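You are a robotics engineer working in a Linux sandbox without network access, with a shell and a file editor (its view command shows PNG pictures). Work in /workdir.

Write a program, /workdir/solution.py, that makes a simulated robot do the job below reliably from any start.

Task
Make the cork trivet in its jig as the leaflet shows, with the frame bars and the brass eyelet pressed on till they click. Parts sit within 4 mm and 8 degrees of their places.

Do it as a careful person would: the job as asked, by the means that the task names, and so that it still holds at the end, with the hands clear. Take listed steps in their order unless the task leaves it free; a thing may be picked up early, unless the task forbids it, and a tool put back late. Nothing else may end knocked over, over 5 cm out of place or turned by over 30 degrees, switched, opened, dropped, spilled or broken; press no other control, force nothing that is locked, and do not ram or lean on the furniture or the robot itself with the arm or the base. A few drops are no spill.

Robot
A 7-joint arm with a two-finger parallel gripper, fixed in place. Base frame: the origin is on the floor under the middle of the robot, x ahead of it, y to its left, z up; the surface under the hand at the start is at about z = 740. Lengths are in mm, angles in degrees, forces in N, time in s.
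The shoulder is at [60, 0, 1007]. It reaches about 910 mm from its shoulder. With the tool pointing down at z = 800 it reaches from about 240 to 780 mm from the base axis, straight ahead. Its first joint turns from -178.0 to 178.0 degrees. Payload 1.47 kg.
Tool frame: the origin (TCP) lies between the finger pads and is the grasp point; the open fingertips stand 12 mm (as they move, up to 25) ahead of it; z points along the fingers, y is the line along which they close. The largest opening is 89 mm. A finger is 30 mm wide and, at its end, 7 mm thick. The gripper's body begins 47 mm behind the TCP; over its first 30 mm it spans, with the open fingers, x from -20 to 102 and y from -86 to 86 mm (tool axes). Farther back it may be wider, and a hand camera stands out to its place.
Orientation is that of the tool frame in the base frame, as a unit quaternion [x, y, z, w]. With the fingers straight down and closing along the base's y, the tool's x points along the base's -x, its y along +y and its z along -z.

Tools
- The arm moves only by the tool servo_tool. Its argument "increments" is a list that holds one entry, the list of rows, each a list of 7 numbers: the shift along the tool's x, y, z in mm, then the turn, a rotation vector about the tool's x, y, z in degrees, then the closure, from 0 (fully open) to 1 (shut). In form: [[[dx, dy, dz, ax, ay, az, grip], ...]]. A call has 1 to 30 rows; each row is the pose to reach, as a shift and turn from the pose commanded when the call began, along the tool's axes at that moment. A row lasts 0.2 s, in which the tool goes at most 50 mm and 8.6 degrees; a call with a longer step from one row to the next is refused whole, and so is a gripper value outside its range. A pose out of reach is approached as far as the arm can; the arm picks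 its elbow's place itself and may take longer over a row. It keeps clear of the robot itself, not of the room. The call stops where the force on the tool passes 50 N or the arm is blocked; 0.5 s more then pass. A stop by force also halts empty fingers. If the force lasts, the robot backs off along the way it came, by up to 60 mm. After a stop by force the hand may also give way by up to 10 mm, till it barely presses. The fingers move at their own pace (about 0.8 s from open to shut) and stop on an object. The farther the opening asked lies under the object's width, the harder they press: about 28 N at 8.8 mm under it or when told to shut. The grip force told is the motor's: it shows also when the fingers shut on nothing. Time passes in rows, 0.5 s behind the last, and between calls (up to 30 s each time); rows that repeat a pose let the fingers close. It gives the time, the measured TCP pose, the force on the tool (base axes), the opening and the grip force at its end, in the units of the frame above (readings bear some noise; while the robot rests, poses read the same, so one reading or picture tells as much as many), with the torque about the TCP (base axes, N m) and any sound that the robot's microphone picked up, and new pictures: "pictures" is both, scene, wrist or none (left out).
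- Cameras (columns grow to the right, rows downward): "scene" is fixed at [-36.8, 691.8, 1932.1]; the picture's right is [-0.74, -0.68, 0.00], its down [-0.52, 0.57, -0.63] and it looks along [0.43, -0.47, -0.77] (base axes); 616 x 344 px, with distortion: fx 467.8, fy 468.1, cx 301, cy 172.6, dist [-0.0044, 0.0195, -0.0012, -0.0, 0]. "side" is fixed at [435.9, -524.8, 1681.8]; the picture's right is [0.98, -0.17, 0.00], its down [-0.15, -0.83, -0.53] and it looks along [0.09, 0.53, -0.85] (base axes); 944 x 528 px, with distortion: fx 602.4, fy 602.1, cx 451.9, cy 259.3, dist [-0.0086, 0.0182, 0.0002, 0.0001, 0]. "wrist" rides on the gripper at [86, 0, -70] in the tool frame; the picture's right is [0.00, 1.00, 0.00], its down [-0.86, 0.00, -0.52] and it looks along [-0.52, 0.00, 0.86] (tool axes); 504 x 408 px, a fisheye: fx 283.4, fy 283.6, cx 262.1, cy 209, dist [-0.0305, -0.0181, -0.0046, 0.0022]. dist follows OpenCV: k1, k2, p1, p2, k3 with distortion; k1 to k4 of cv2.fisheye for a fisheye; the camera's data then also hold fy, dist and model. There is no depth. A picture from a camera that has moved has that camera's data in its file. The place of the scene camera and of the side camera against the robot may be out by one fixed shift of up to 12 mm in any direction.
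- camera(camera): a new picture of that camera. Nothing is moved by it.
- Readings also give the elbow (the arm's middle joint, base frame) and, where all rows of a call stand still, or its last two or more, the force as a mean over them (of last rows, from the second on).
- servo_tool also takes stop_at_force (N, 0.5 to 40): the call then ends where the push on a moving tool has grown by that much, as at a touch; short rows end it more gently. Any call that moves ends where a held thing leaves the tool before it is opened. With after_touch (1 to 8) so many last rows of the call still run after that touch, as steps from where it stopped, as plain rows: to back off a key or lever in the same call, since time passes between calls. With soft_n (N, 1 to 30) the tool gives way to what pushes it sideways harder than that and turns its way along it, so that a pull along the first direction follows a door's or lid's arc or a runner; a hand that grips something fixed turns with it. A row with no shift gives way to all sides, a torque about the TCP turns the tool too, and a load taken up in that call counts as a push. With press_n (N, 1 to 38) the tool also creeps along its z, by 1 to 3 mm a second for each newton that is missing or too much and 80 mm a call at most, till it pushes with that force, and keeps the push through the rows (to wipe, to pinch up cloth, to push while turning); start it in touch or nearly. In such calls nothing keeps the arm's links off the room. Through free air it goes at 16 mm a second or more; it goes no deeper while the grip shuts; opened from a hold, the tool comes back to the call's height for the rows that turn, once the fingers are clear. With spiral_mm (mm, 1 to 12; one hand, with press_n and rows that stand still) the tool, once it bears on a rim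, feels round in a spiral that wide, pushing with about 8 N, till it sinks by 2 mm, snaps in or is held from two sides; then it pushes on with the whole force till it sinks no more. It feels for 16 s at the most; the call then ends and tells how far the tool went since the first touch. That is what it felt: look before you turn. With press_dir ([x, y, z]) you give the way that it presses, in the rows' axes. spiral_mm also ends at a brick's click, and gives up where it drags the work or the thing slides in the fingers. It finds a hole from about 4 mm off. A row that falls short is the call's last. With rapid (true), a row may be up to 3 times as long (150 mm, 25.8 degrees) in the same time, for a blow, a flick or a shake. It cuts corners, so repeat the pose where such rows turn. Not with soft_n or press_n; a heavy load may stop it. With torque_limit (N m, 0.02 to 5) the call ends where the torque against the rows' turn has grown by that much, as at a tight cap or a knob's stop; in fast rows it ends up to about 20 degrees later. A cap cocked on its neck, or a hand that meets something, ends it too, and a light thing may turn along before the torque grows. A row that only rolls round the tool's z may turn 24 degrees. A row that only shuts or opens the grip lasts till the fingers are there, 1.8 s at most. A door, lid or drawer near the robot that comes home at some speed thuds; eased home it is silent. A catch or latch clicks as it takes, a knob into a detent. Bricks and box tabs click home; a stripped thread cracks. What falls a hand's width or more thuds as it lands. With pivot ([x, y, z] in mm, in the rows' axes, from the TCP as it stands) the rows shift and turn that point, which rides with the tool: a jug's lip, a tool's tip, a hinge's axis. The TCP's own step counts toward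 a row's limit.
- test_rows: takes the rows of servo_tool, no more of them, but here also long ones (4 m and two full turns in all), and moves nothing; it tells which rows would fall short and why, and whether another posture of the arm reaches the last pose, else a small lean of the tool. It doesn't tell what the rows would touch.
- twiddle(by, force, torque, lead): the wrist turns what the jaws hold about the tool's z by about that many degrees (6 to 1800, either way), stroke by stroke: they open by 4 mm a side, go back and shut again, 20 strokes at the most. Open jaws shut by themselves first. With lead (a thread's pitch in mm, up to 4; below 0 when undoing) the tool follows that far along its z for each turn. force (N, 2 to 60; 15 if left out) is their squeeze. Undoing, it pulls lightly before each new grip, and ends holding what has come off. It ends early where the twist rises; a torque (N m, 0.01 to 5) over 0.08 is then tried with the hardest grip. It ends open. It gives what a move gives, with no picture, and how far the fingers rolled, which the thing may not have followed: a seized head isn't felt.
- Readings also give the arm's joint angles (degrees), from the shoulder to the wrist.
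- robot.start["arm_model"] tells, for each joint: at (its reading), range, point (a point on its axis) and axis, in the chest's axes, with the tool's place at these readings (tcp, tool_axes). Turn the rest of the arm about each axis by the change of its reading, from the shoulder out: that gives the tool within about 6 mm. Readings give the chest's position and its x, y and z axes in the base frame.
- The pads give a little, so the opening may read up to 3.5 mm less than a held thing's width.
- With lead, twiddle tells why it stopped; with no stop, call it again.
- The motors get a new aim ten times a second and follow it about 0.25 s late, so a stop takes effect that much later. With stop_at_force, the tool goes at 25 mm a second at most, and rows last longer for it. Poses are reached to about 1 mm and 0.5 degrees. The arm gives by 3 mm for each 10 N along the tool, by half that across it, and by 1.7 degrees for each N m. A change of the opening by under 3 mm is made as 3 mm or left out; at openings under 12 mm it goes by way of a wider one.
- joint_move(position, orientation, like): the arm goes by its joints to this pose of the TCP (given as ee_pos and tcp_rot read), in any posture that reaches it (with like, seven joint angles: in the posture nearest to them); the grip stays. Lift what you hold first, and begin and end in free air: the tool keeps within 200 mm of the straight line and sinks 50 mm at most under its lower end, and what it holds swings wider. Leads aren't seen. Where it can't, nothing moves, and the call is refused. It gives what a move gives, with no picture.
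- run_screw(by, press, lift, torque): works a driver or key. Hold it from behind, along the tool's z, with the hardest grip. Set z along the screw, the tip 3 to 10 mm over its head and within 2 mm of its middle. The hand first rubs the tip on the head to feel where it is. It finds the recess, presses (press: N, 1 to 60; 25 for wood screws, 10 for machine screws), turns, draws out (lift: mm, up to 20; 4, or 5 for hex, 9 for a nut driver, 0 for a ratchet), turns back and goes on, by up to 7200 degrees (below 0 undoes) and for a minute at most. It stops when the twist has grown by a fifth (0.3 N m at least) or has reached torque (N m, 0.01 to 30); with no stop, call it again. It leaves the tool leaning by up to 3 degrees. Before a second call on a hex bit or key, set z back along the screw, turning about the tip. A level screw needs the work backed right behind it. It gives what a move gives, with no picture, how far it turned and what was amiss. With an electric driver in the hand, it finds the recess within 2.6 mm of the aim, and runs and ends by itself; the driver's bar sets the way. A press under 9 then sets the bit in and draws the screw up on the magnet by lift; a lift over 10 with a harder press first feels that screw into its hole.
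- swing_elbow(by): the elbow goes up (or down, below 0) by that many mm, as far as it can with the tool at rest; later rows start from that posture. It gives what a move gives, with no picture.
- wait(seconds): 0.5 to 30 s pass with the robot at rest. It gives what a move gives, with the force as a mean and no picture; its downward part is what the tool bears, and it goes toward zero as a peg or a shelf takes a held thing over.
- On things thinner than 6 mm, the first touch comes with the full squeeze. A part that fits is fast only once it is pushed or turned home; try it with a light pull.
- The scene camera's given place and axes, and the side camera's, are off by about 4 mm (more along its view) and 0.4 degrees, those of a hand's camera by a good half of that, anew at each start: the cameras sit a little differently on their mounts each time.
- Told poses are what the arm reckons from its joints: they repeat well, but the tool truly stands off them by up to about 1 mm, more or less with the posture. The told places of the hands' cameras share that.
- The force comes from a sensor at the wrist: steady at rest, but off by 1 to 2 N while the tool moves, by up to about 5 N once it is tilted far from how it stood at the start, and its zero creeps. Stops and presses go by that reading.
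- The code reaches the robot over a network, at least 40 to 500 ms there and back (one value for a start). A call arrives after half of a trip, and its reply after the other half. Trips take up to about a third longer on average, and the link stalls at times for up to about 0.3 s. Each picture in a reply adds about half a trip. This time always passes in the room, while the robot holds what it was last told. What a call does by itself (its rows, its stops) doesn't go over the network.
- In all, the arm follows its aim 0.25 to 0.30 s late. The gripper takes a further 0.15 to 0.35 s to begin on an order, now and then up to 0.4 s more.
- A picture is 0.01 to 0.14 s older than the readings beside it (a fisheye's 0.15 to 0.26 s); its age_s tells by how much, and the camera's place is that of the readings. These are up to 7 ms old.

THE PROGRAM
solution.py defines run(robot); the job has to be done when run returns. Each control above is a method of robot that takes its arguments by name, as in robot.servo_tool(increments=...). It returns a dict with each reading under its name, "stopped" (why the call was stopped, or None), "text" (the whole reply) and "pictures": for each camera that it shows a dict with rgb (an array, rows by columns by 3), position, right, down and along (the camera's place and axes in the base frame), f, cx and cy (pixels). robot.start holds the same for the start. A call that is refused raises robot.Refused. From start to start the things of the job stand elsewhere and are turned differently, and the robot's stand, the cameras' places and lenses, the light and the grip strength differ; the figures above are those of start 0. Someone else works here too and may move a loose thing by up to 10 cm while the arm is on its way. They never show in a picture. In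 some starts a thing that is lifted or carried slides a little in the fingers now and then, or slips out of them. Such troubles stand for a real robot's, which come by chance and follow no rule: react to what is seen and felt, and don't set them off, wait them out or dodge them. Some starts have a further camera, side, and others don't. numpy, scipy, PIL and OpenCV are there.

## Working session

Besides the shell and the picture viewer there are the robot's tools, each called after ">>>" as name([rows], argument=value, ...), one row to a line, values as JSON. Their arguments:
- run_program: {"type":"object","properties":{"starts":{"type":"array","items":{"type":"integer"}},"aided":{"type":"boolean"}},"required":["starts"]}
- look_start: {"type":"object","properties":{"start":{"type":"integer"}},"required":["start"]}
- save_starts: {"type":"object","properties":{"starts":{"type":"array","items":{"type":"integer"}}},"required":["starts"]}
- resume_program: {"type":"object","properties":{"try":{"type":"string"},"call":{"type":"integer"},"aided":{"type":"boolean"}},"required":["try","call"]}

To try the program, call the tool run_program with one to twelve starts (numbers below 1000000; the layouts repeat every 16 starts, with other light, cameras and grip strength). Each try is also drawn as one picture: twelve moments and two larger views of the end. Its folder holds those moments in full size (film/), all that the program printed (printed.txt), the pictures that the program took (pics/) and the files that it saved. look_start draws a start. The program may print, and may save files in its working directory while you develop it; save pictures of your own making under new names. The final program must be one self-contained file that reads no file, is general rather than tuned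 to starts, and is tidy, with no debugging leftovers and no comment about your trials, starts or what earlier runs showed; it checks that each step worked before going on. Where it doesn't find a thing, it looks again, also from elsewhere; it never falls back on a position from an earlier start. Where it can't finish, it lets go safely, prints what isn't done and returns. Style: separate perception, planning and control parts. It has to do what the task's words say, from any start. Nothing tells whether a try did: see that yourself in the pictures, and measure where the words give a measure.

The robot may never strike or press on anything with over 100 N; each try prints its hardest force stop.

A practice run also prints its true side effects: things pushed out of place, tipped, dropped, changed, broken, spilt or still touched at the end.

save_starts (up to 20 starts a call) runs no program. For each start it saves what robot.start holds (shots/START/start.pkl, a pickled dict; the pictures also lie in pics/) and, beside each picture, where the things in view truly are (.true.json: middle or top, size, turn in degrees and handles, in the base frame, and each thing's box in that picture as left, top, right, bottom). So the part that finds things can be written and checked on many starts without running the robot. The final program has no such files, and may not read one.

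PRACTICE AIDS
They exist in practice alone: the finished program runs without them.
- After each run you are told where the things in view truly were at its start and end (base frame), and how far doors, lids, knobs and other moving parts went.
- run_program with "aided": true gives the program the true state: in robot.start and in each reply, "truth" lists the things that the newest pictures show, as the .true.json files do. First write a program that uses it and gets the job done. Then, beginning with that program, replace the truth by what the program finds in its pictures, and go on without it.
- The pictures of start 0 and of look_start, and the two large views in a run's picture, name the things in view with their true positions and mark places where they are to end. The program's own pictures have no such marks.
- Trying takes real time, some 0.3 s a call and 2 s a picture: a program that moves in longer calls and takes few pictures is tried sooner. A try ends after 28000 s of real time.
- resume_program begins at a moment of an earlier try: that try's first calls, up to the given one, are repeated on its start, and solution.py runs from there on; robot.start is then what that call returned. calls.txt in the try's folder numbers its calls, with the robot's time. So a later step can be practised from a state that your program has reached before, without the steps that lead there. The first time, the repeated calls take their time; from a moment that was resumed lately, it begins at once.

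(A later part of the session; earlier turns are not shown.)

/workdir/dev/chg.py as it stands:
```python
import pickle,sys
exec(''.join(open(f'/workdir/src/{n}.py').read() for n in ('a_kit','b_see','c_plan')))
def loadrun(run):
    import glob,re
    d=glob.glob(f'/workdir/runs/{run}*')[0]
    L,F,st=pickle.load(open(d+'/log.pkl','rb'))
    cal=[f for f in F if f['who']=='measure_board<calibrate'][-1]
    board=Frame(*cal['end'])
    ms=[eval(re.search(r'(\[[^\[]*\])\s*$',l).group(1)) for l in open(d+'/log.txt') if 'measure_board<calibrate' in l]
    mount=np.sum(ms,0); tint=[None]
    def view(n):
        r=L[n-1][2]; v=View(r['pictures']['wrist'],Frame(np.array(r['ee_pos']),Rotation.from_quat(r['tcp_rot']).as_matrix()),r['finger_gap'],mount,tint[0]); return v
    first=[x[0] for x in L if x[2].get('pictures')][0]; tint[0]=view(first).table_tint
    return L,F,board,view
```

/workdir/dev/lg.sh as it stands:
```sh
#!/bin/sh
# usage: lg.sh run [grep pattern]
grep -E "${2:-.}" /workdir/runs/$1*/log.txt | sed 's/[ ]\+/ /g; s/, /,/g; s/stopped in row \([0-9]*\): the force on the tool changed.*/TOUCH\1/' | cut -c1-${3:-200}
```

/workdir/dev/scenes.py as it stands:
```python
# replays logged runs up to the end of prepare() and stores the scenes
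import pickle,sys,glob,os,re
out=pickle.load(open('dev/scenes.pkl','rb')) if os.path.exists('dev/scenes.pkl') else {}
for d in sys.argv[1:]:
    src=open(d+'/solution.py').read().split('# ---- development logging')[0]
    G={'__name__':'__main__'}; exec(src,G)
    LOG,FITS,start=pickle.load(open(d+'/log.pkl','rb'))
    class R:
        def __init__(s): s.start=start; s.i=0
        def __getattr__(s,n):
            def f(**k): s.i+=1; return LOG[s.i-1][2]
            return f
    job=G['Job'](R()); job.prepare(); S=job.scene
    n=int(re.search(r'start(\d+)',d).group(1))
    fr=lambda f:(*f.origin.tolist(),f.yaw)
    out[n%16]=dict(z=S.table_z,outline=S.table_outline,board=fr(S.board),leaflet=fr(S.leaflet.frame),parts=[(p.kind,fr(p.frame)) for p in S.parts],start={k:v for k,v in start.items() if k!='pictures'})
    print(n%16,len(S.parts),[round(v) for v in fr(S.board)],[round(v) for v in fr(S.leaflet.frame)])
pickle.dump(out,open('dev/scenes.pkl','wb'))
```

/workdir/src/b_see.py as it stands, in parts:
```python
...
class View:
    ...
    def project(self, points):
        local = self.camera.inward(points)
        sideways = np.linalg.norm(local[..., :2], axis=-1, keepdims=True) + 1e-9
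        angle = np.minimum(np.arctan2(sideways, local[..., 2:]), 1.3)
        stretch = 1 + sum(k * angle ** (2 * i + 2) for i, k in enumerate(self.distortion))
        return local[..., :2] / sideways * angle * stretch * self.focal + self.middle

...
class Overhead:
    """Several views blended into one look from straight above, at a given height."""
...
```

```bash
cd /workdir && ls src dev && python3 dev/scenes.py runs/012_start4* ; sh dev/lg.sh 012_start41 '.' 200 | sed 's/F \[[^]]*\]//' | tail -17; echo; sh dev/lg.sh 012_start42 'STRAY|SETBACK|DROP|grip<rescue|feel_down<rescue|feel_down<touch_height<locate' 150 | sed 's/F \[[^]]*\]//; s/J \[[^]]*\]//' | head -48
```

```text
dev:
acc.py
ba.py
base.py
cam.py
chg.py
collect.py
debug.py
ed.py
exp1.py
expD.py
kin.py
lg.sh
m2.pkl
mc.py
mont.py
ov.py
scenes.pkl
scenes.py
t.py
tplan.py
tsee.py
vey.py
vey2.py
vfit.py
vov.py

src:
a_kit.py
b_see.py
c_plan.py
d_control.py
e_job.py
9 13 [574, -420, 740, -145] [751, -601, 740, -54]
10 13 [645, -7, 740, -97] [927, -89, 740, -9]
11 13 [690, -22, 740, -105] [919, -209, 740, -8]
 18 t 58.8 shut<touch_height<calibrate [500.9,-470.7,798.3] [-56.1,-0.0,0.0]  g 0.0 J [-14,12,56,2] 
 19 t 61.6 feel_down<touch_height<calibrate [500.8,-471.1,773.3] [-56.1,-0.0,0.0]  g 0.0 J [-14,13,53,2] TOUCH11
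 FIT measure_board<calibrate d [-0.0,-0.0,0.0] [0.0,0.0,0.0] sup 0.98 at [573.6,-419.6,740.0] -145.0 [-0.0,0.01,-0.04,-0.0,0.0,0.0]
 PARTS [('long',849,-79,60),('long',741,-227,8),('short',665,-349,108),('short',461,-225,160),('plain',381,-573,40),('plain',313,-671,0),('red',451,-605,36),('plain',417,-389,20),('plain',293,-427,28)
 20 t 67.0 travel<look_from<inspect [523.8,-378.1,889.7] [-39.2,15.1,0.0]  g 88.9 J [-13,7,36,-5] PIC 
 21 t 70.6 travel<look_from<look_closely [740.6,-227.4,818.0] [7.7,0.1,0.2]  g 60.8 J [0,0,76,-26] PIC 
 FIT measure_part<look_closely long d [0.08,-2.59,0.0] [0.0,0.0,-2.47] sup 1.0 at [741.2,-229.6,748.0] 5.5 
 22 t 72.8 travel<pick<take [741.0,-229.6,804.3] [5.7,0.1,0.1]  g 36.1 J [0,0,75,-24] 
 23 t 76.1 feel_down<pick<take [741.0,-229.7,772.3] [5.7,0.1,0.2]  g 36.1 J [0,0,71,-24] 
 24 t 77.8 shut<grip<pick [741.0,-229.7,772.8] [5.7,0.1,0.2]  g 17.9 J [0,0,71,-24] 
 25 t 79.3 free_the_hand<withdraw [741.4,-229.7,818.0] [5.7,0.1,0.1]  g 17.9 J [0,0,77,-24] 
 26 t 81.7 travel<set_down<free_the_hand [705.7,-213.0,827.7] [-18.3,-0.0,0.0]  g 17.9 J [-4,4,65,-2] 
 27 t 84.8 feel_down<set_down<free_the_hand [705.7,-212.9,772.8] [-18.3,0.1,0.0]  g 17.9 J [-4,4,59,-2] TOUCH13
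 28 t 86.5 open_to<set_down<free_the_hand [705.8,-212.9,772.8] [-18.3,0.1,0.0]  g 31.9 J [-4,4,59,-2] 
 29 t 88.0 travel<set_down<free_the_hand [706.1,-213.0,831.1] [-18.3,0.1,0.0]  g 31.9 J [-4,4,65,-2] 
 30 t 91.7 travel<stand_back<withdraw [440.7,-124.2,1100.3] [-18.3,-0.2,-0.3]  g 88.9 J [-5,-2,85,2] 
 31 t 92.8 take_posture<stand_back<withdraw [440.0,-125.2,1100.1] [-18.3,0.1,0.0]  g 88.9 J [-2,0,84,1] 

 DROP long [602.0,62.0,740.0]
 !!! SETBACK dropped long
 STRAY long h 32.0 score 0.84 0.99 ([610.0,63.0,768.0],68,'on board',[-65.0,-45.0,28.0])
 53 t 162.5 feel_down<touch_height<locate_stray [610.0,62.5,799.6] [68.0,-0.1,-0.1]  g 0.0  TOUCH10
 STRAY long h 31.1 score 0.83 0.99 ([608.0,63.0,767.0],72,'on board',[-64.0,-47.0,27.0])
 56 t 174.4 feel_down<rescue<<genexpr> [608.0,63.2,789.4] [72.0,-0.2,0.1]  g 32.8  
 57 t 176.9 shut<grip<rescue [609.1,65.0,798.3] [72.0,-0.2,-0.1]  g 0.0  
 58 t 179.5 open_to<grip<rescue [608.7,64.9,798.8] [72.0,-0.4,0.0]  g 32.0  
 !!! SETBACK the long bar is not between the fingers
 STRAY long h 32.0 score 0.82 0.95 ([608.0,63.0,768.0],72,'on board',[-64.0,-47.0,28.0])
 71 t 222.6 feel_down<touch_height<locate_stray [608.9,63.3,793.6] [71.8,0.1,0.1]  g 0.0  TOUCH11
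 STRAY long h 25.1 score 0.84 1.0 ([608.0,65.0,761.0],76,'on board',[-66.0,-47.0,21.0])
 74 t 235.1 feel_down<rescue<<genexpr> [615.3,94.4,782.7] [75.9,-0.2,-0.0]  g 32.8  
 75 t 236.7 shut<grip<rescue [615.3,94.4,783.0] [75.9,-0.0,0.0]  g 18.0  
 DROP red [581.0,8.0,740.0]
 !!! SETBACK dropped red
 STRAY red h 32.0 score 0.86 1.0 ([609.0,15.0,764.0],88,'on board',[-17.0,-39.0,24.0])
159 t 455.1 feel_down<touch_height<locate_stray [609.7,15.2,809.3] [88.1,0.1,0.1]  g 0.0  TOUCH8
 STRAY red h 40.8 score 0.9 1.0 ([609.0,15.0,773.0],88,'on board',[-17.0,-39.0,33.0])
162 t 465.5 feel_down<rescue<<genexpr> [608.7,14.8,796.2] [-1.9,-0.1,0.1]  g 63.6  
163 t 467.6 shut<grip<rescue [608.7,14.0,797.1] [-2.2,-0.3,-0.1]  g 0.0  stopped in row 2: the held thing left the tool; t
164 t 469.7 open_to<grip<rescue [608.5,14.1,796.9] [-2.2,-0.2,-0.1]  g 63.6  
 !!! SETBACK the red cork is not between the fingers
 STRAY red h 32.0 score 0.96 1.0 ([609.0,27.0,764.0],88,'on board',[-29.0,-40.0,24.0])
177 t 510.4 feel_down<touch_height<locate_stray [609.7,26.8,797.2] [87.7,-0.1,-0.1]  g 0.0  TOUCH10
 STRAY red h 28.7 score 0.89 1.0 ([609.0,27.0,761.0],88,'on board',[-29.0,-40.0,21.0])
180 t 521.2 feel_down<rescue<<genexpr> [609.7,26.2,785.7] [-1.9,-0.3,-0.0]  g 63.6  TOUCH13
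182 t 524.4 shut<grip<rescue [609.7,26.1,788.3] [-1.8,-0.1,0.3]  g 50.4  
 DROP plain [654.0,9.0,740.0]
 !!! SETBACK dropped plain
 STRAY plain h 32.0 score 0.74 0.98 ([655.0,11.0,764.0],128,'on board',[-19.0,8.0,24.0])
271 t 777.9 feel_down<touch_height<locate_stray [655.4,11.2,824.1] [-52.0,-0.2,0.2]  g 0.0  TOUCH5
 STRAY plain h 55.6 score 0.64 0.9 ([657.0,9.0,788.0],136,'on board',[-17.0,10.0,48.0])
274 t 787.3 feel_down<rescue<<genexpr> [657.8,10.2,819.3] [-44.0,0.1,0.1]  g 38.4  TOUCH11
276 t 790.2 shut<grip<rescue [657.9,10.3,823.7] [-44.0,0.1,0.4]  g 0.0  
277 t 792.5 open_to<grip<rescue [658.4,10.2,823.7] [-44.0,0.0,0.3]  g 38.8  
 !!! SETBACK the plain cork is not between the fingers
 STRAY plain h 32.0 score 0.67 0.98 ([655.0,11.0,764.0],128,'on board',[-19.0,8.0,24.0])
290 t 831.7 feel_down<touch_height<locate_stray [655.3,11.1,823.5] [-51.8,0.2,-0.2]  g 0.0  TOUCH4
 STRAY plain h 55.0 score 0.71 0.93 ([655.0,9.0,787.0],132,'on board',[-17.0,8.0,47.0])
293 t 841.4 feel_down<rescue<<genexpr> [655.3,8.8,810.9] [41.9,0.3,0.0]  g 62.8  
294 t 844.0 shut<grip<rescue [657.0,7.5,816.5] [41.9,0.3,-0.2]  g 0.0  stopped in row 2: the held thing left the tool; 
295 t 846.0 open_to<grip<rescue [657.3,7.6,816.4] [41.9,0.4,-0.2]  g 63.2  
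 !!! SETBACK the plain cork is not between the fingers
 STRAY plain h 32.0 score 0.7 0.91 ([671.0,1.0,764.0],72,'on board',[-11.0,25.0,24.0])
308 t 886.1 feel_down<touch_height<locate_stray [671.7,0.8,817.8] [71.9,-0.0,0.0]  g 0.0  TOUCH6
 STRAY plain h 49.3 score 0.68 0.86 ([671.0,3.0,782.0],60,'on board',[-13.0,25.0,41.0])
311 t 896.1 feel_down<rescue<<genexpr> [671.3,3.0,805.0] [-29.9,-0.1,-0.1]  g 62.8  
```

```bash
cd /workdir && sh dev/lg.sh 012_start43 '.' 170 | sed 's/F \[[^]]*\]//' | awk '/DROP eyelet/{f=1} f' | grep -v 'look_down' | head -42; sh dev/lg.sh 012_start43 '.' 170 | tail -5; echo; sh dev/lg.sh 011_start33 '.' 400 | sed 's/F \[[^]]*\]//' | grep -B4 -A9 SETBACK | grep -v look_down; sh dev/lg.sh 011_start33 'PARTS' 400|tail -1
```

```text
 DROP eyelet [724.0,-110.0,740.0]
 !!! SETBACK dropped eyelet
302 t 866.6 free_the_hand<recover<assemble [724.7,-109.7,819.8] [-80.8,0.2,-0.0]  g 0.0 J [-24,20,64,62] 
303 t 871.1 travel<stand_back<recover [459.6,-12.7,1099.8] [-80.8,0.2,-0.0]  g 0.0 J [-23,-6,85,85] 
304 t 873.9 take_posture<stand_back<recover [460.1,-13.6,1099.4] [-1.8,-0.2,-0.1]  g 0.0 J [0,0,84,0] 
 PARTS [('eyelet',760,-151,45)]
310 t 898.3 travel<look_from<look_closely [759.3,-151.0,818.0] [-59.9,0.1,-0.1]  g 60.5 J [-4,4,75,46] PIC 
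 FIT measure_part<look_closely eyelet d [-0.44,-2.62,0.0] [0.0,0.0,-8.84] sup 0.57 at [761.1,-153.3,748.3] 36.2 
311 t 901.2 travel<look_from<look_closely [758.6,-150.8,876.4] [-59.9,0.1,0.1]  g 60.5 J [-4,4,87,47] PIC 
 FIT measure_part<look_closely eyelet d [-0.96,-5.62,0.0] [0.0,0.0,-2.3] sup 0.64 at [762.9,-155.8,748.3] 42.7 
 !!! SETBACK the eyelet is not where it was seen
312 t 902.5 free_the_hand<recover<assemble [758.6,-150.8,876.4] [-59.9,0.2,-0.0]  g 60.5 J [-4,4,87,47] 
313 t 906.7 travel<stand_back<recover [460.4,-14.0,1099.8] [-59.9,0.1,-0.1]  g 60.5 J [-2,-1,84,58] 
314 t 908.9 take_posture<stand_back<recover [459.9,-13.8,1099.8] [-1.9,0.0,-0.1]  g 60.5 J [-1,0,84,0] 
 PARTS [('eyelet',760,-151,45)]
320 t 933.3 travel<look_from<look_closely [759.8,-151.4,818.2] [44.9,0.2,-0.1]  g 60.5 J [-6,6,75,-59] PIC 
 FIT measure_part<look_closely eyelet d [4.67,-2.63,0.0] [0.0,0.0,-13.09] sup 0.68 at [764.7,-149.7,748.3] 31.9 
321 t 936.0 travel<look_from<look_closely [758.9,-150.9,876.4] [44.9,0.2,-0.1]  g 60.5 J [-5,5,87,-58] PIC 
 FIT measure_part<look_closely eyelet d [3.49,-2.37,0.0] [0.0,0.0,-6.53] sup 0.77 at [763.7,-150.3,748.3] 38.5 
322 t 939.8 travel<pick<take [724.9,-142.7,846.1] [-24.8,0.0,-0.1]  g 42.5 J [-14,12,68,7] 
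323 t 943.3 travel<pick<take [763.8,-150.5,806.4] [-66.5,-0.1,-0.1]  g 42.5 J [-19,18,78,50] 
324 t 946.8 feel_down<pick<take [764.0,-150.3,774.9] [-66.5,-0.1,-0.1]  g 42.5 J [-18,18,73,49] 
325 t 948.6 shut<grip<pick [763.8,-150.5,774.7] [-66.5,-0.1,-0.1]  g 14.8 J [-18,18,73,49] 
326 t 950.5 open_to<grip<pick [763.8,-150.5,774.8] [-66.5,-0.1,-0.1]  g 42.8 J [-18,18,73,49] 
 !!! SETBACK the eyelet is not between the fingers
327 t 952.1 free_the_hand<recover<assemble [763.6,-150.3,829.3] [-66.5,-0.1,-0.1]  g 42.8 J [-18,17,81,50] 
328 t 956.4 travel<stand_back<recover [459.5,-13.6,1099.8] [-66.5,-0.1,-0.1]  g 42.8 J [-21,-6,85,70] 
329 t 958.9 take_posture<stand_back<recover [459.5,-13.7,1099.4] [-1.8,0.2,0.0]  g 42.8 J [0,0,84,0] 
 PARTS [('eyelet',764,-151,45)]
335 t 983.4 travel<look_from<look_closely [763.7,-151.3,817.4] [44.8,-0.0,0.3]  g 60.8 J [-5,5,78,-58] PIC 
 FIT measure_part<look_closely eyelet d [0.39,-0.75,0.0] [0.0,0.0,-4.03] sup 0.57 at [764.4,-151.3,748.3] 41.0 
336 t 985.5 travel<look_from<look_closely [761.6,-150.6,859.3] [45.2,0.2,-0.1]  g 60.8 J [-4,4,84,-58] PIC 
 !!! SETBACK a move was cut short (None)
337 t 986.8 free_the_hand<recover<assemble [761.7,-150.6,859.7] [45.2,0.2,-0.1]  g 60.8 J [-4,4,84,-58] 
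338 t 991.0 travel<stand_back<recover [460.0,-12.2,1099.4] [45.2,0.3,-0.1]  g 60.8 J [4,1,84,-48] 
339 t 993.0 take_posture<stand_back<recover [459.7,-13.4,1099.4] [-1.9,0.1,-0.1]  g 60.8 J [0,0,84,0] 
 PARTS [('eyelet',764,-151,45)]
345 t1017.3 travel<look_from<look_closely [763.6,-150.5,817.0] [-74.6,-0.0,-0.2]  g 60.8 J [-4,4,78,62] PIC 
 FIT measure_part<look_closely eyelet d [-2.53,-4.69,0.0] [0.0,0.0,9.29] sup 0.68 at [765.1,-156.1,748.3] 54.3 
346 t1019.3 travel<look_from<look_closely [762.0,-150.8,863.2] [-75.1,0.2,0.1]  g 60.8 J [-4,3,86,62] PIC 
 !!! SETBACK a move was cut short (None)
347 t1020.5 free_the_hand<recover<assemble [762.0,-150.7,863.6] [-75.1,0.2,0.1]  g 60.8 J [-4,3,86,62] 
386 t1157.4 travel<look_from<look_closely [762.8,-150.7,850.7] [-105.0,-0.1,0.1] F [-0.8,-1.3,0.6] g 60.8 J [-4,4,85,92] PIC 
 !!! SETBACK a move was cut short (None)
387 t1158.7 free_the_hand<withdraw [762.7,-150.5,850.5] [-105.0,-0.1,0.1] F [-0.8,-1.2,0.5] g 60.8 J [-4,4,85,92] 
388 t1162.9 travel<stand_back<withdraw [451.3,-83.9,1099.5] [-105.0,-0.2,-0.0] F [-0.8,-1.3,0.3] g 88.7 J [-2,-1,84,93] 
389 t1165.8 take_posture<stand_back<withdraw [451.2,-83.4,1099.8] [-12.2,-0.1,0.1] F [-0.8,-1.4,0.5] g 88.7 J [-2,0,84,1] 

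169 t 433.4 travel<pick<take [595.3,-357.1,809.0] [30.9,0.1,0.2]  g 66.7 J [-2,2,56,-66] 
170 t 436.8 feel_down<pick<take [595.5,-357.2,777.2] [31.0,0.1,0.2]  g 66.7 J [-2,2,53,-66] 
171 t 439.2 shut<grip<pick [595.1,-356.9,776.6] [31.0,-0.1,0.1]  g 48.7 J [-2,2,53,-66] 
172 t 441.3 travel<look_from<line_up [611.8,-312.1,821.3] [8.0,0.1,-0.1]  g 13.9 J [-6,5,56,-40] stopped in row 7: the held thing left the tool; the commanded pose is now the measured one
 !!! SETBACK a move was cut short (stopped in row 7: the held thing left the tool; the commanded pose is now the measured one)
173 t 442.3 free_the_hand<recover<assemble [612.1,-311.8,821.2] [8.1,0.2,-0.1]  g 0.0 J [-6,5,56,-40] 
174 t 445.4 travel<look_from<inspect [594.3,-100.1,889.7] [-10.7,14.9,0.1]  g 88.4 J [-5,2,32,-1] PIC 
 STRAY plain h 32 score 0.37 0.37 None
175 t 449.1 travel<stand_back<recover [452.9,-73.9,1099.6] [-10.6,14.8,-0.0]  g 88.4 J [-4,-2,67,2] 
176 t 450.6 take_posture<stand_back<recover [453.3,-73.6,1099.1] [-10.6,0.1,-0.1]  g 88.4 J [0,0,84,0] 
 PARTS [('plain',714,-481,68),('plain',678,-327,108),('plain',394,-343,72),('eyelet',606,191,45)]
```

```bash
cd /workdir && cat > /tmp/d.py <<'EOF'
exec(open('/workdir/dev/chg.py').read())
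ims=[]
for run,ns in (('012_start42',None),('012_start43',None)):
    L,F,board,view=loadrun(run)
    S=[f for f in F if f['who']=='stray'][1::2]
    for f in (S[:8] if run[-1]=='2' else S[:1]):
        n=f['n']; r=L[n-1][2]; im=np.asarray(r['pictures']['wrist']['rgb'])[...,::-1].copy()
        im=cv2.resize(im[30:240,150:400],None,fx=1.3,fy=1.3); cv2.putText(im,f"{n} {f['kind']}",(3,14),0,.5,(255,255,255)); ims.append(im)
        if run[-1]=='2' and n in (54,160,272,291): print(n,[ {k:v for k,v in t.items() if k not in('box','size')} for t in r['truth'] if abs(t['centre'][0]-board.origin[0])<90 and abs(t['centre'][1]-board.origin[1])<90 and round(t['centre'][2]) not in (757,761,751)] if isinstance(r.get('truth'),list) else str(r.get('truth'))[:300])
for n in (310,320,335):
    im=np.asarray(L[n-1][2]['pictures']['wrist']['rgb'])[...,::-1]; p=view(n).project(np.array([762.,-151,750])).astype(int)
    ims.append(cv2.resize(im[p[1]-42:p[1]+42,p[0]-50:p[0]+50],ims[0].shape[1::-1],interpolation=cv2.INTER_CUBIC))
print(str(L[309][2].get('truth'))[:600])
ims+=[ims[0]*0]*(-len(ims)%4)
cv2.imwrite('v.png',np.vstack([np.hstack(ims[i:i+4]) for i in range(0,len(ims),4)]))
EOF
python3 /tmp/d.py
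```

```text
54 []
160 [{'name': 'red stained cork', 'centre': [608.0, 13.0, 768.0], 'yaw': 92.0, 'tilt': 128, 'foot_top_z': [744.0, 792.0]}]
272 [{'name': 'plain cork', 'centre': [660.0, 14.0, 775.0], 'yaw': -76.0, 'tilt': 114, 'foot_top_z': [746.0, 804.0]}]
291 [{'name': 'plain cork', 'centre': [662.0, 14.0, 775.0], 'yaw': -70.0, 'tilt': 126, 'foot_top_z': [747.0, 804.0]}]
[{'name': 'red stained cork', 'centre': [726.0, -57.0, 761.0], 'size': [49.0, 24.0, 24.0], 'yaw': -104.0, 'tilt': 9, 'foot_top_z': [747.0, 775.0]}, {'name': 'red stained cork', 'centre': [657.0, 16.0, 761.0], 'size': [49.0, 24.0, 24.0], 'yaw': -104.0, 'tilt': 10, 'foot_top_z': [747.0, 775.0]}, {'name': 'red stained cork', 'centre': [697.0, -52.0, 761.0], 'size': [49.0, 24.0, 24.0], 'yaw': -104.0, 'tilt': 170, 'foot_top_z': [747.0, 775.0]}, {'name': 'red stained cork', 'centre': [684.0, 11.0, 761.0], 'size': [49.0, 24.0, 24.0], 'yaw': -104.0, 'tilt': 10, 'foot_top_z': [747.0, 775.0]}, {'name': 
```

View /workdir/v.png

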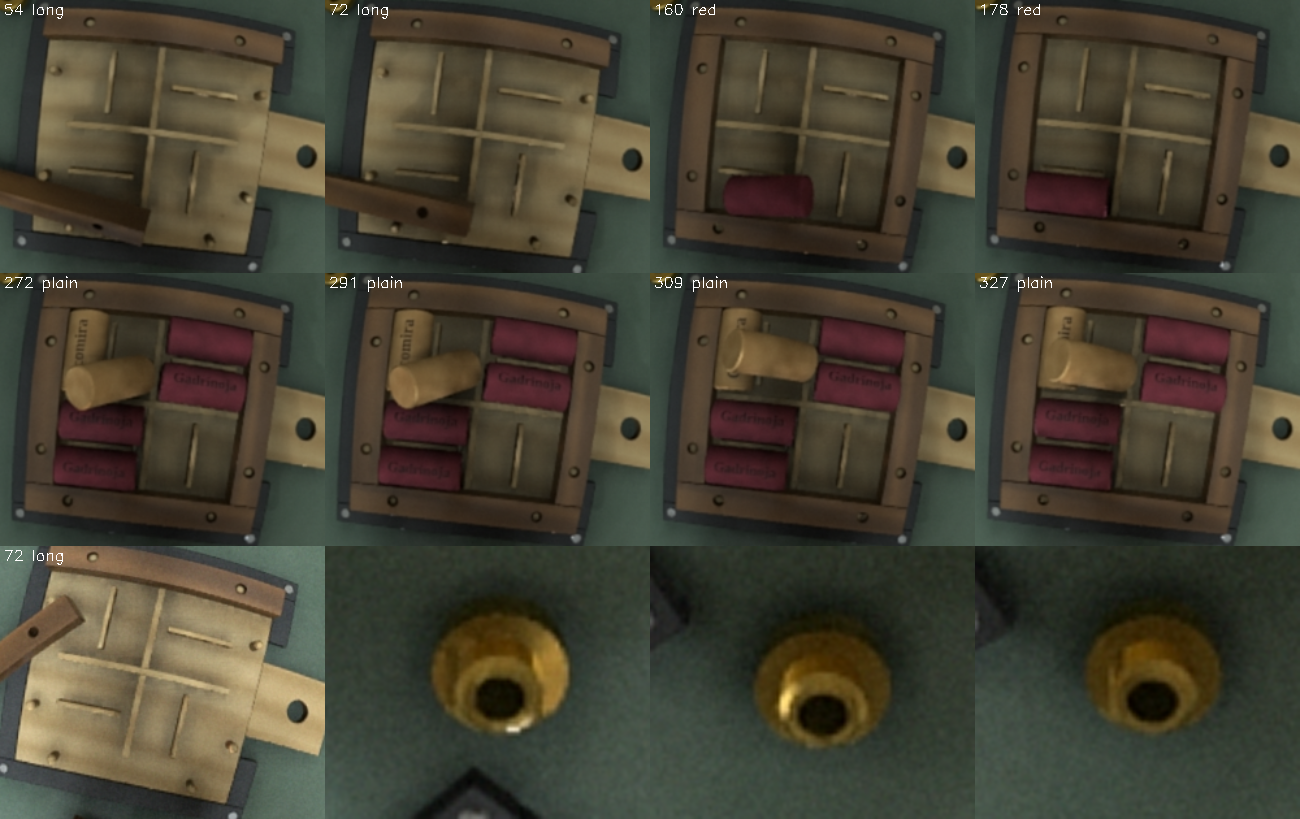

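```bash
cd /workdir && cat > /tmp/d.py <<'EOF'
exec(open('/workdir/dev/chg.py').read())
ims=[]
L,F,board,view=loadrun('012_start42')
refs=[x[0] for x in L if 'inspect' in x[1] and x[2].get('pictures') and x[0] not in [f['n'] for f in F if f['who']=='stray']]
for f in [f for f in F if f['who']=='stray'][1::2][2:10]:
    n=f['n']; ref=max(r for r in refs if r<n)
    a,b=[Overhead([view(k)],board.origin,80,board.origin[2]+40) for k in (ref,n)]
    d=b.tone-a.tone; d-=np.median(d,(0,1))
    im=np.dstack([np.clip(128+d[...,k]*s,0,255) for k,s in ((2,150),(1,300),(0,300))]).astype(np.uint8)
    st=np.dstack([f['strength'][65:145,65:145]*255]*3).astype(np.uint8)
    o=cv2.resize(np.vstack([np.dstack([im[...,0]]*3),st]),None,fx=2,fy=2,interpolation=0)
    c=(np.array(f['cell'][::-1])-65)*2.+1
    for dy in (0,160): cv2.polylines(o,[cv2.boxPoints(((c[0],c[1]+dy),(49,24),f['yaw'])).astype(np.int32)],True,(0,0,255))
    ims.append(o)
cv2.imwrite('v.png',np.hstack(ims))
EOF
python3 /tmp/d.py; grep -h 'measure_part<look_closely eyelet' runs/01[01]*/log.txt | sed 's/.*sup//' | cut -c1-5 | tr '\n' ' '; echo; grep -h 'measure_part<look_closely' runs/01[01]*/log.txt | grep -v eyelet| sed 's/.*sup//' | cut -c1-5 | sort -n | head -12 | tr '\n' ' '
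```

```text
 0.84  1.0   0.93  1.0   0.96  0.91  0.96  0.93 
 0.0   0.0   0.0   0.02  0.05  0.88  0.88  0.91  0.93  0.94  0.95  0.95 
```

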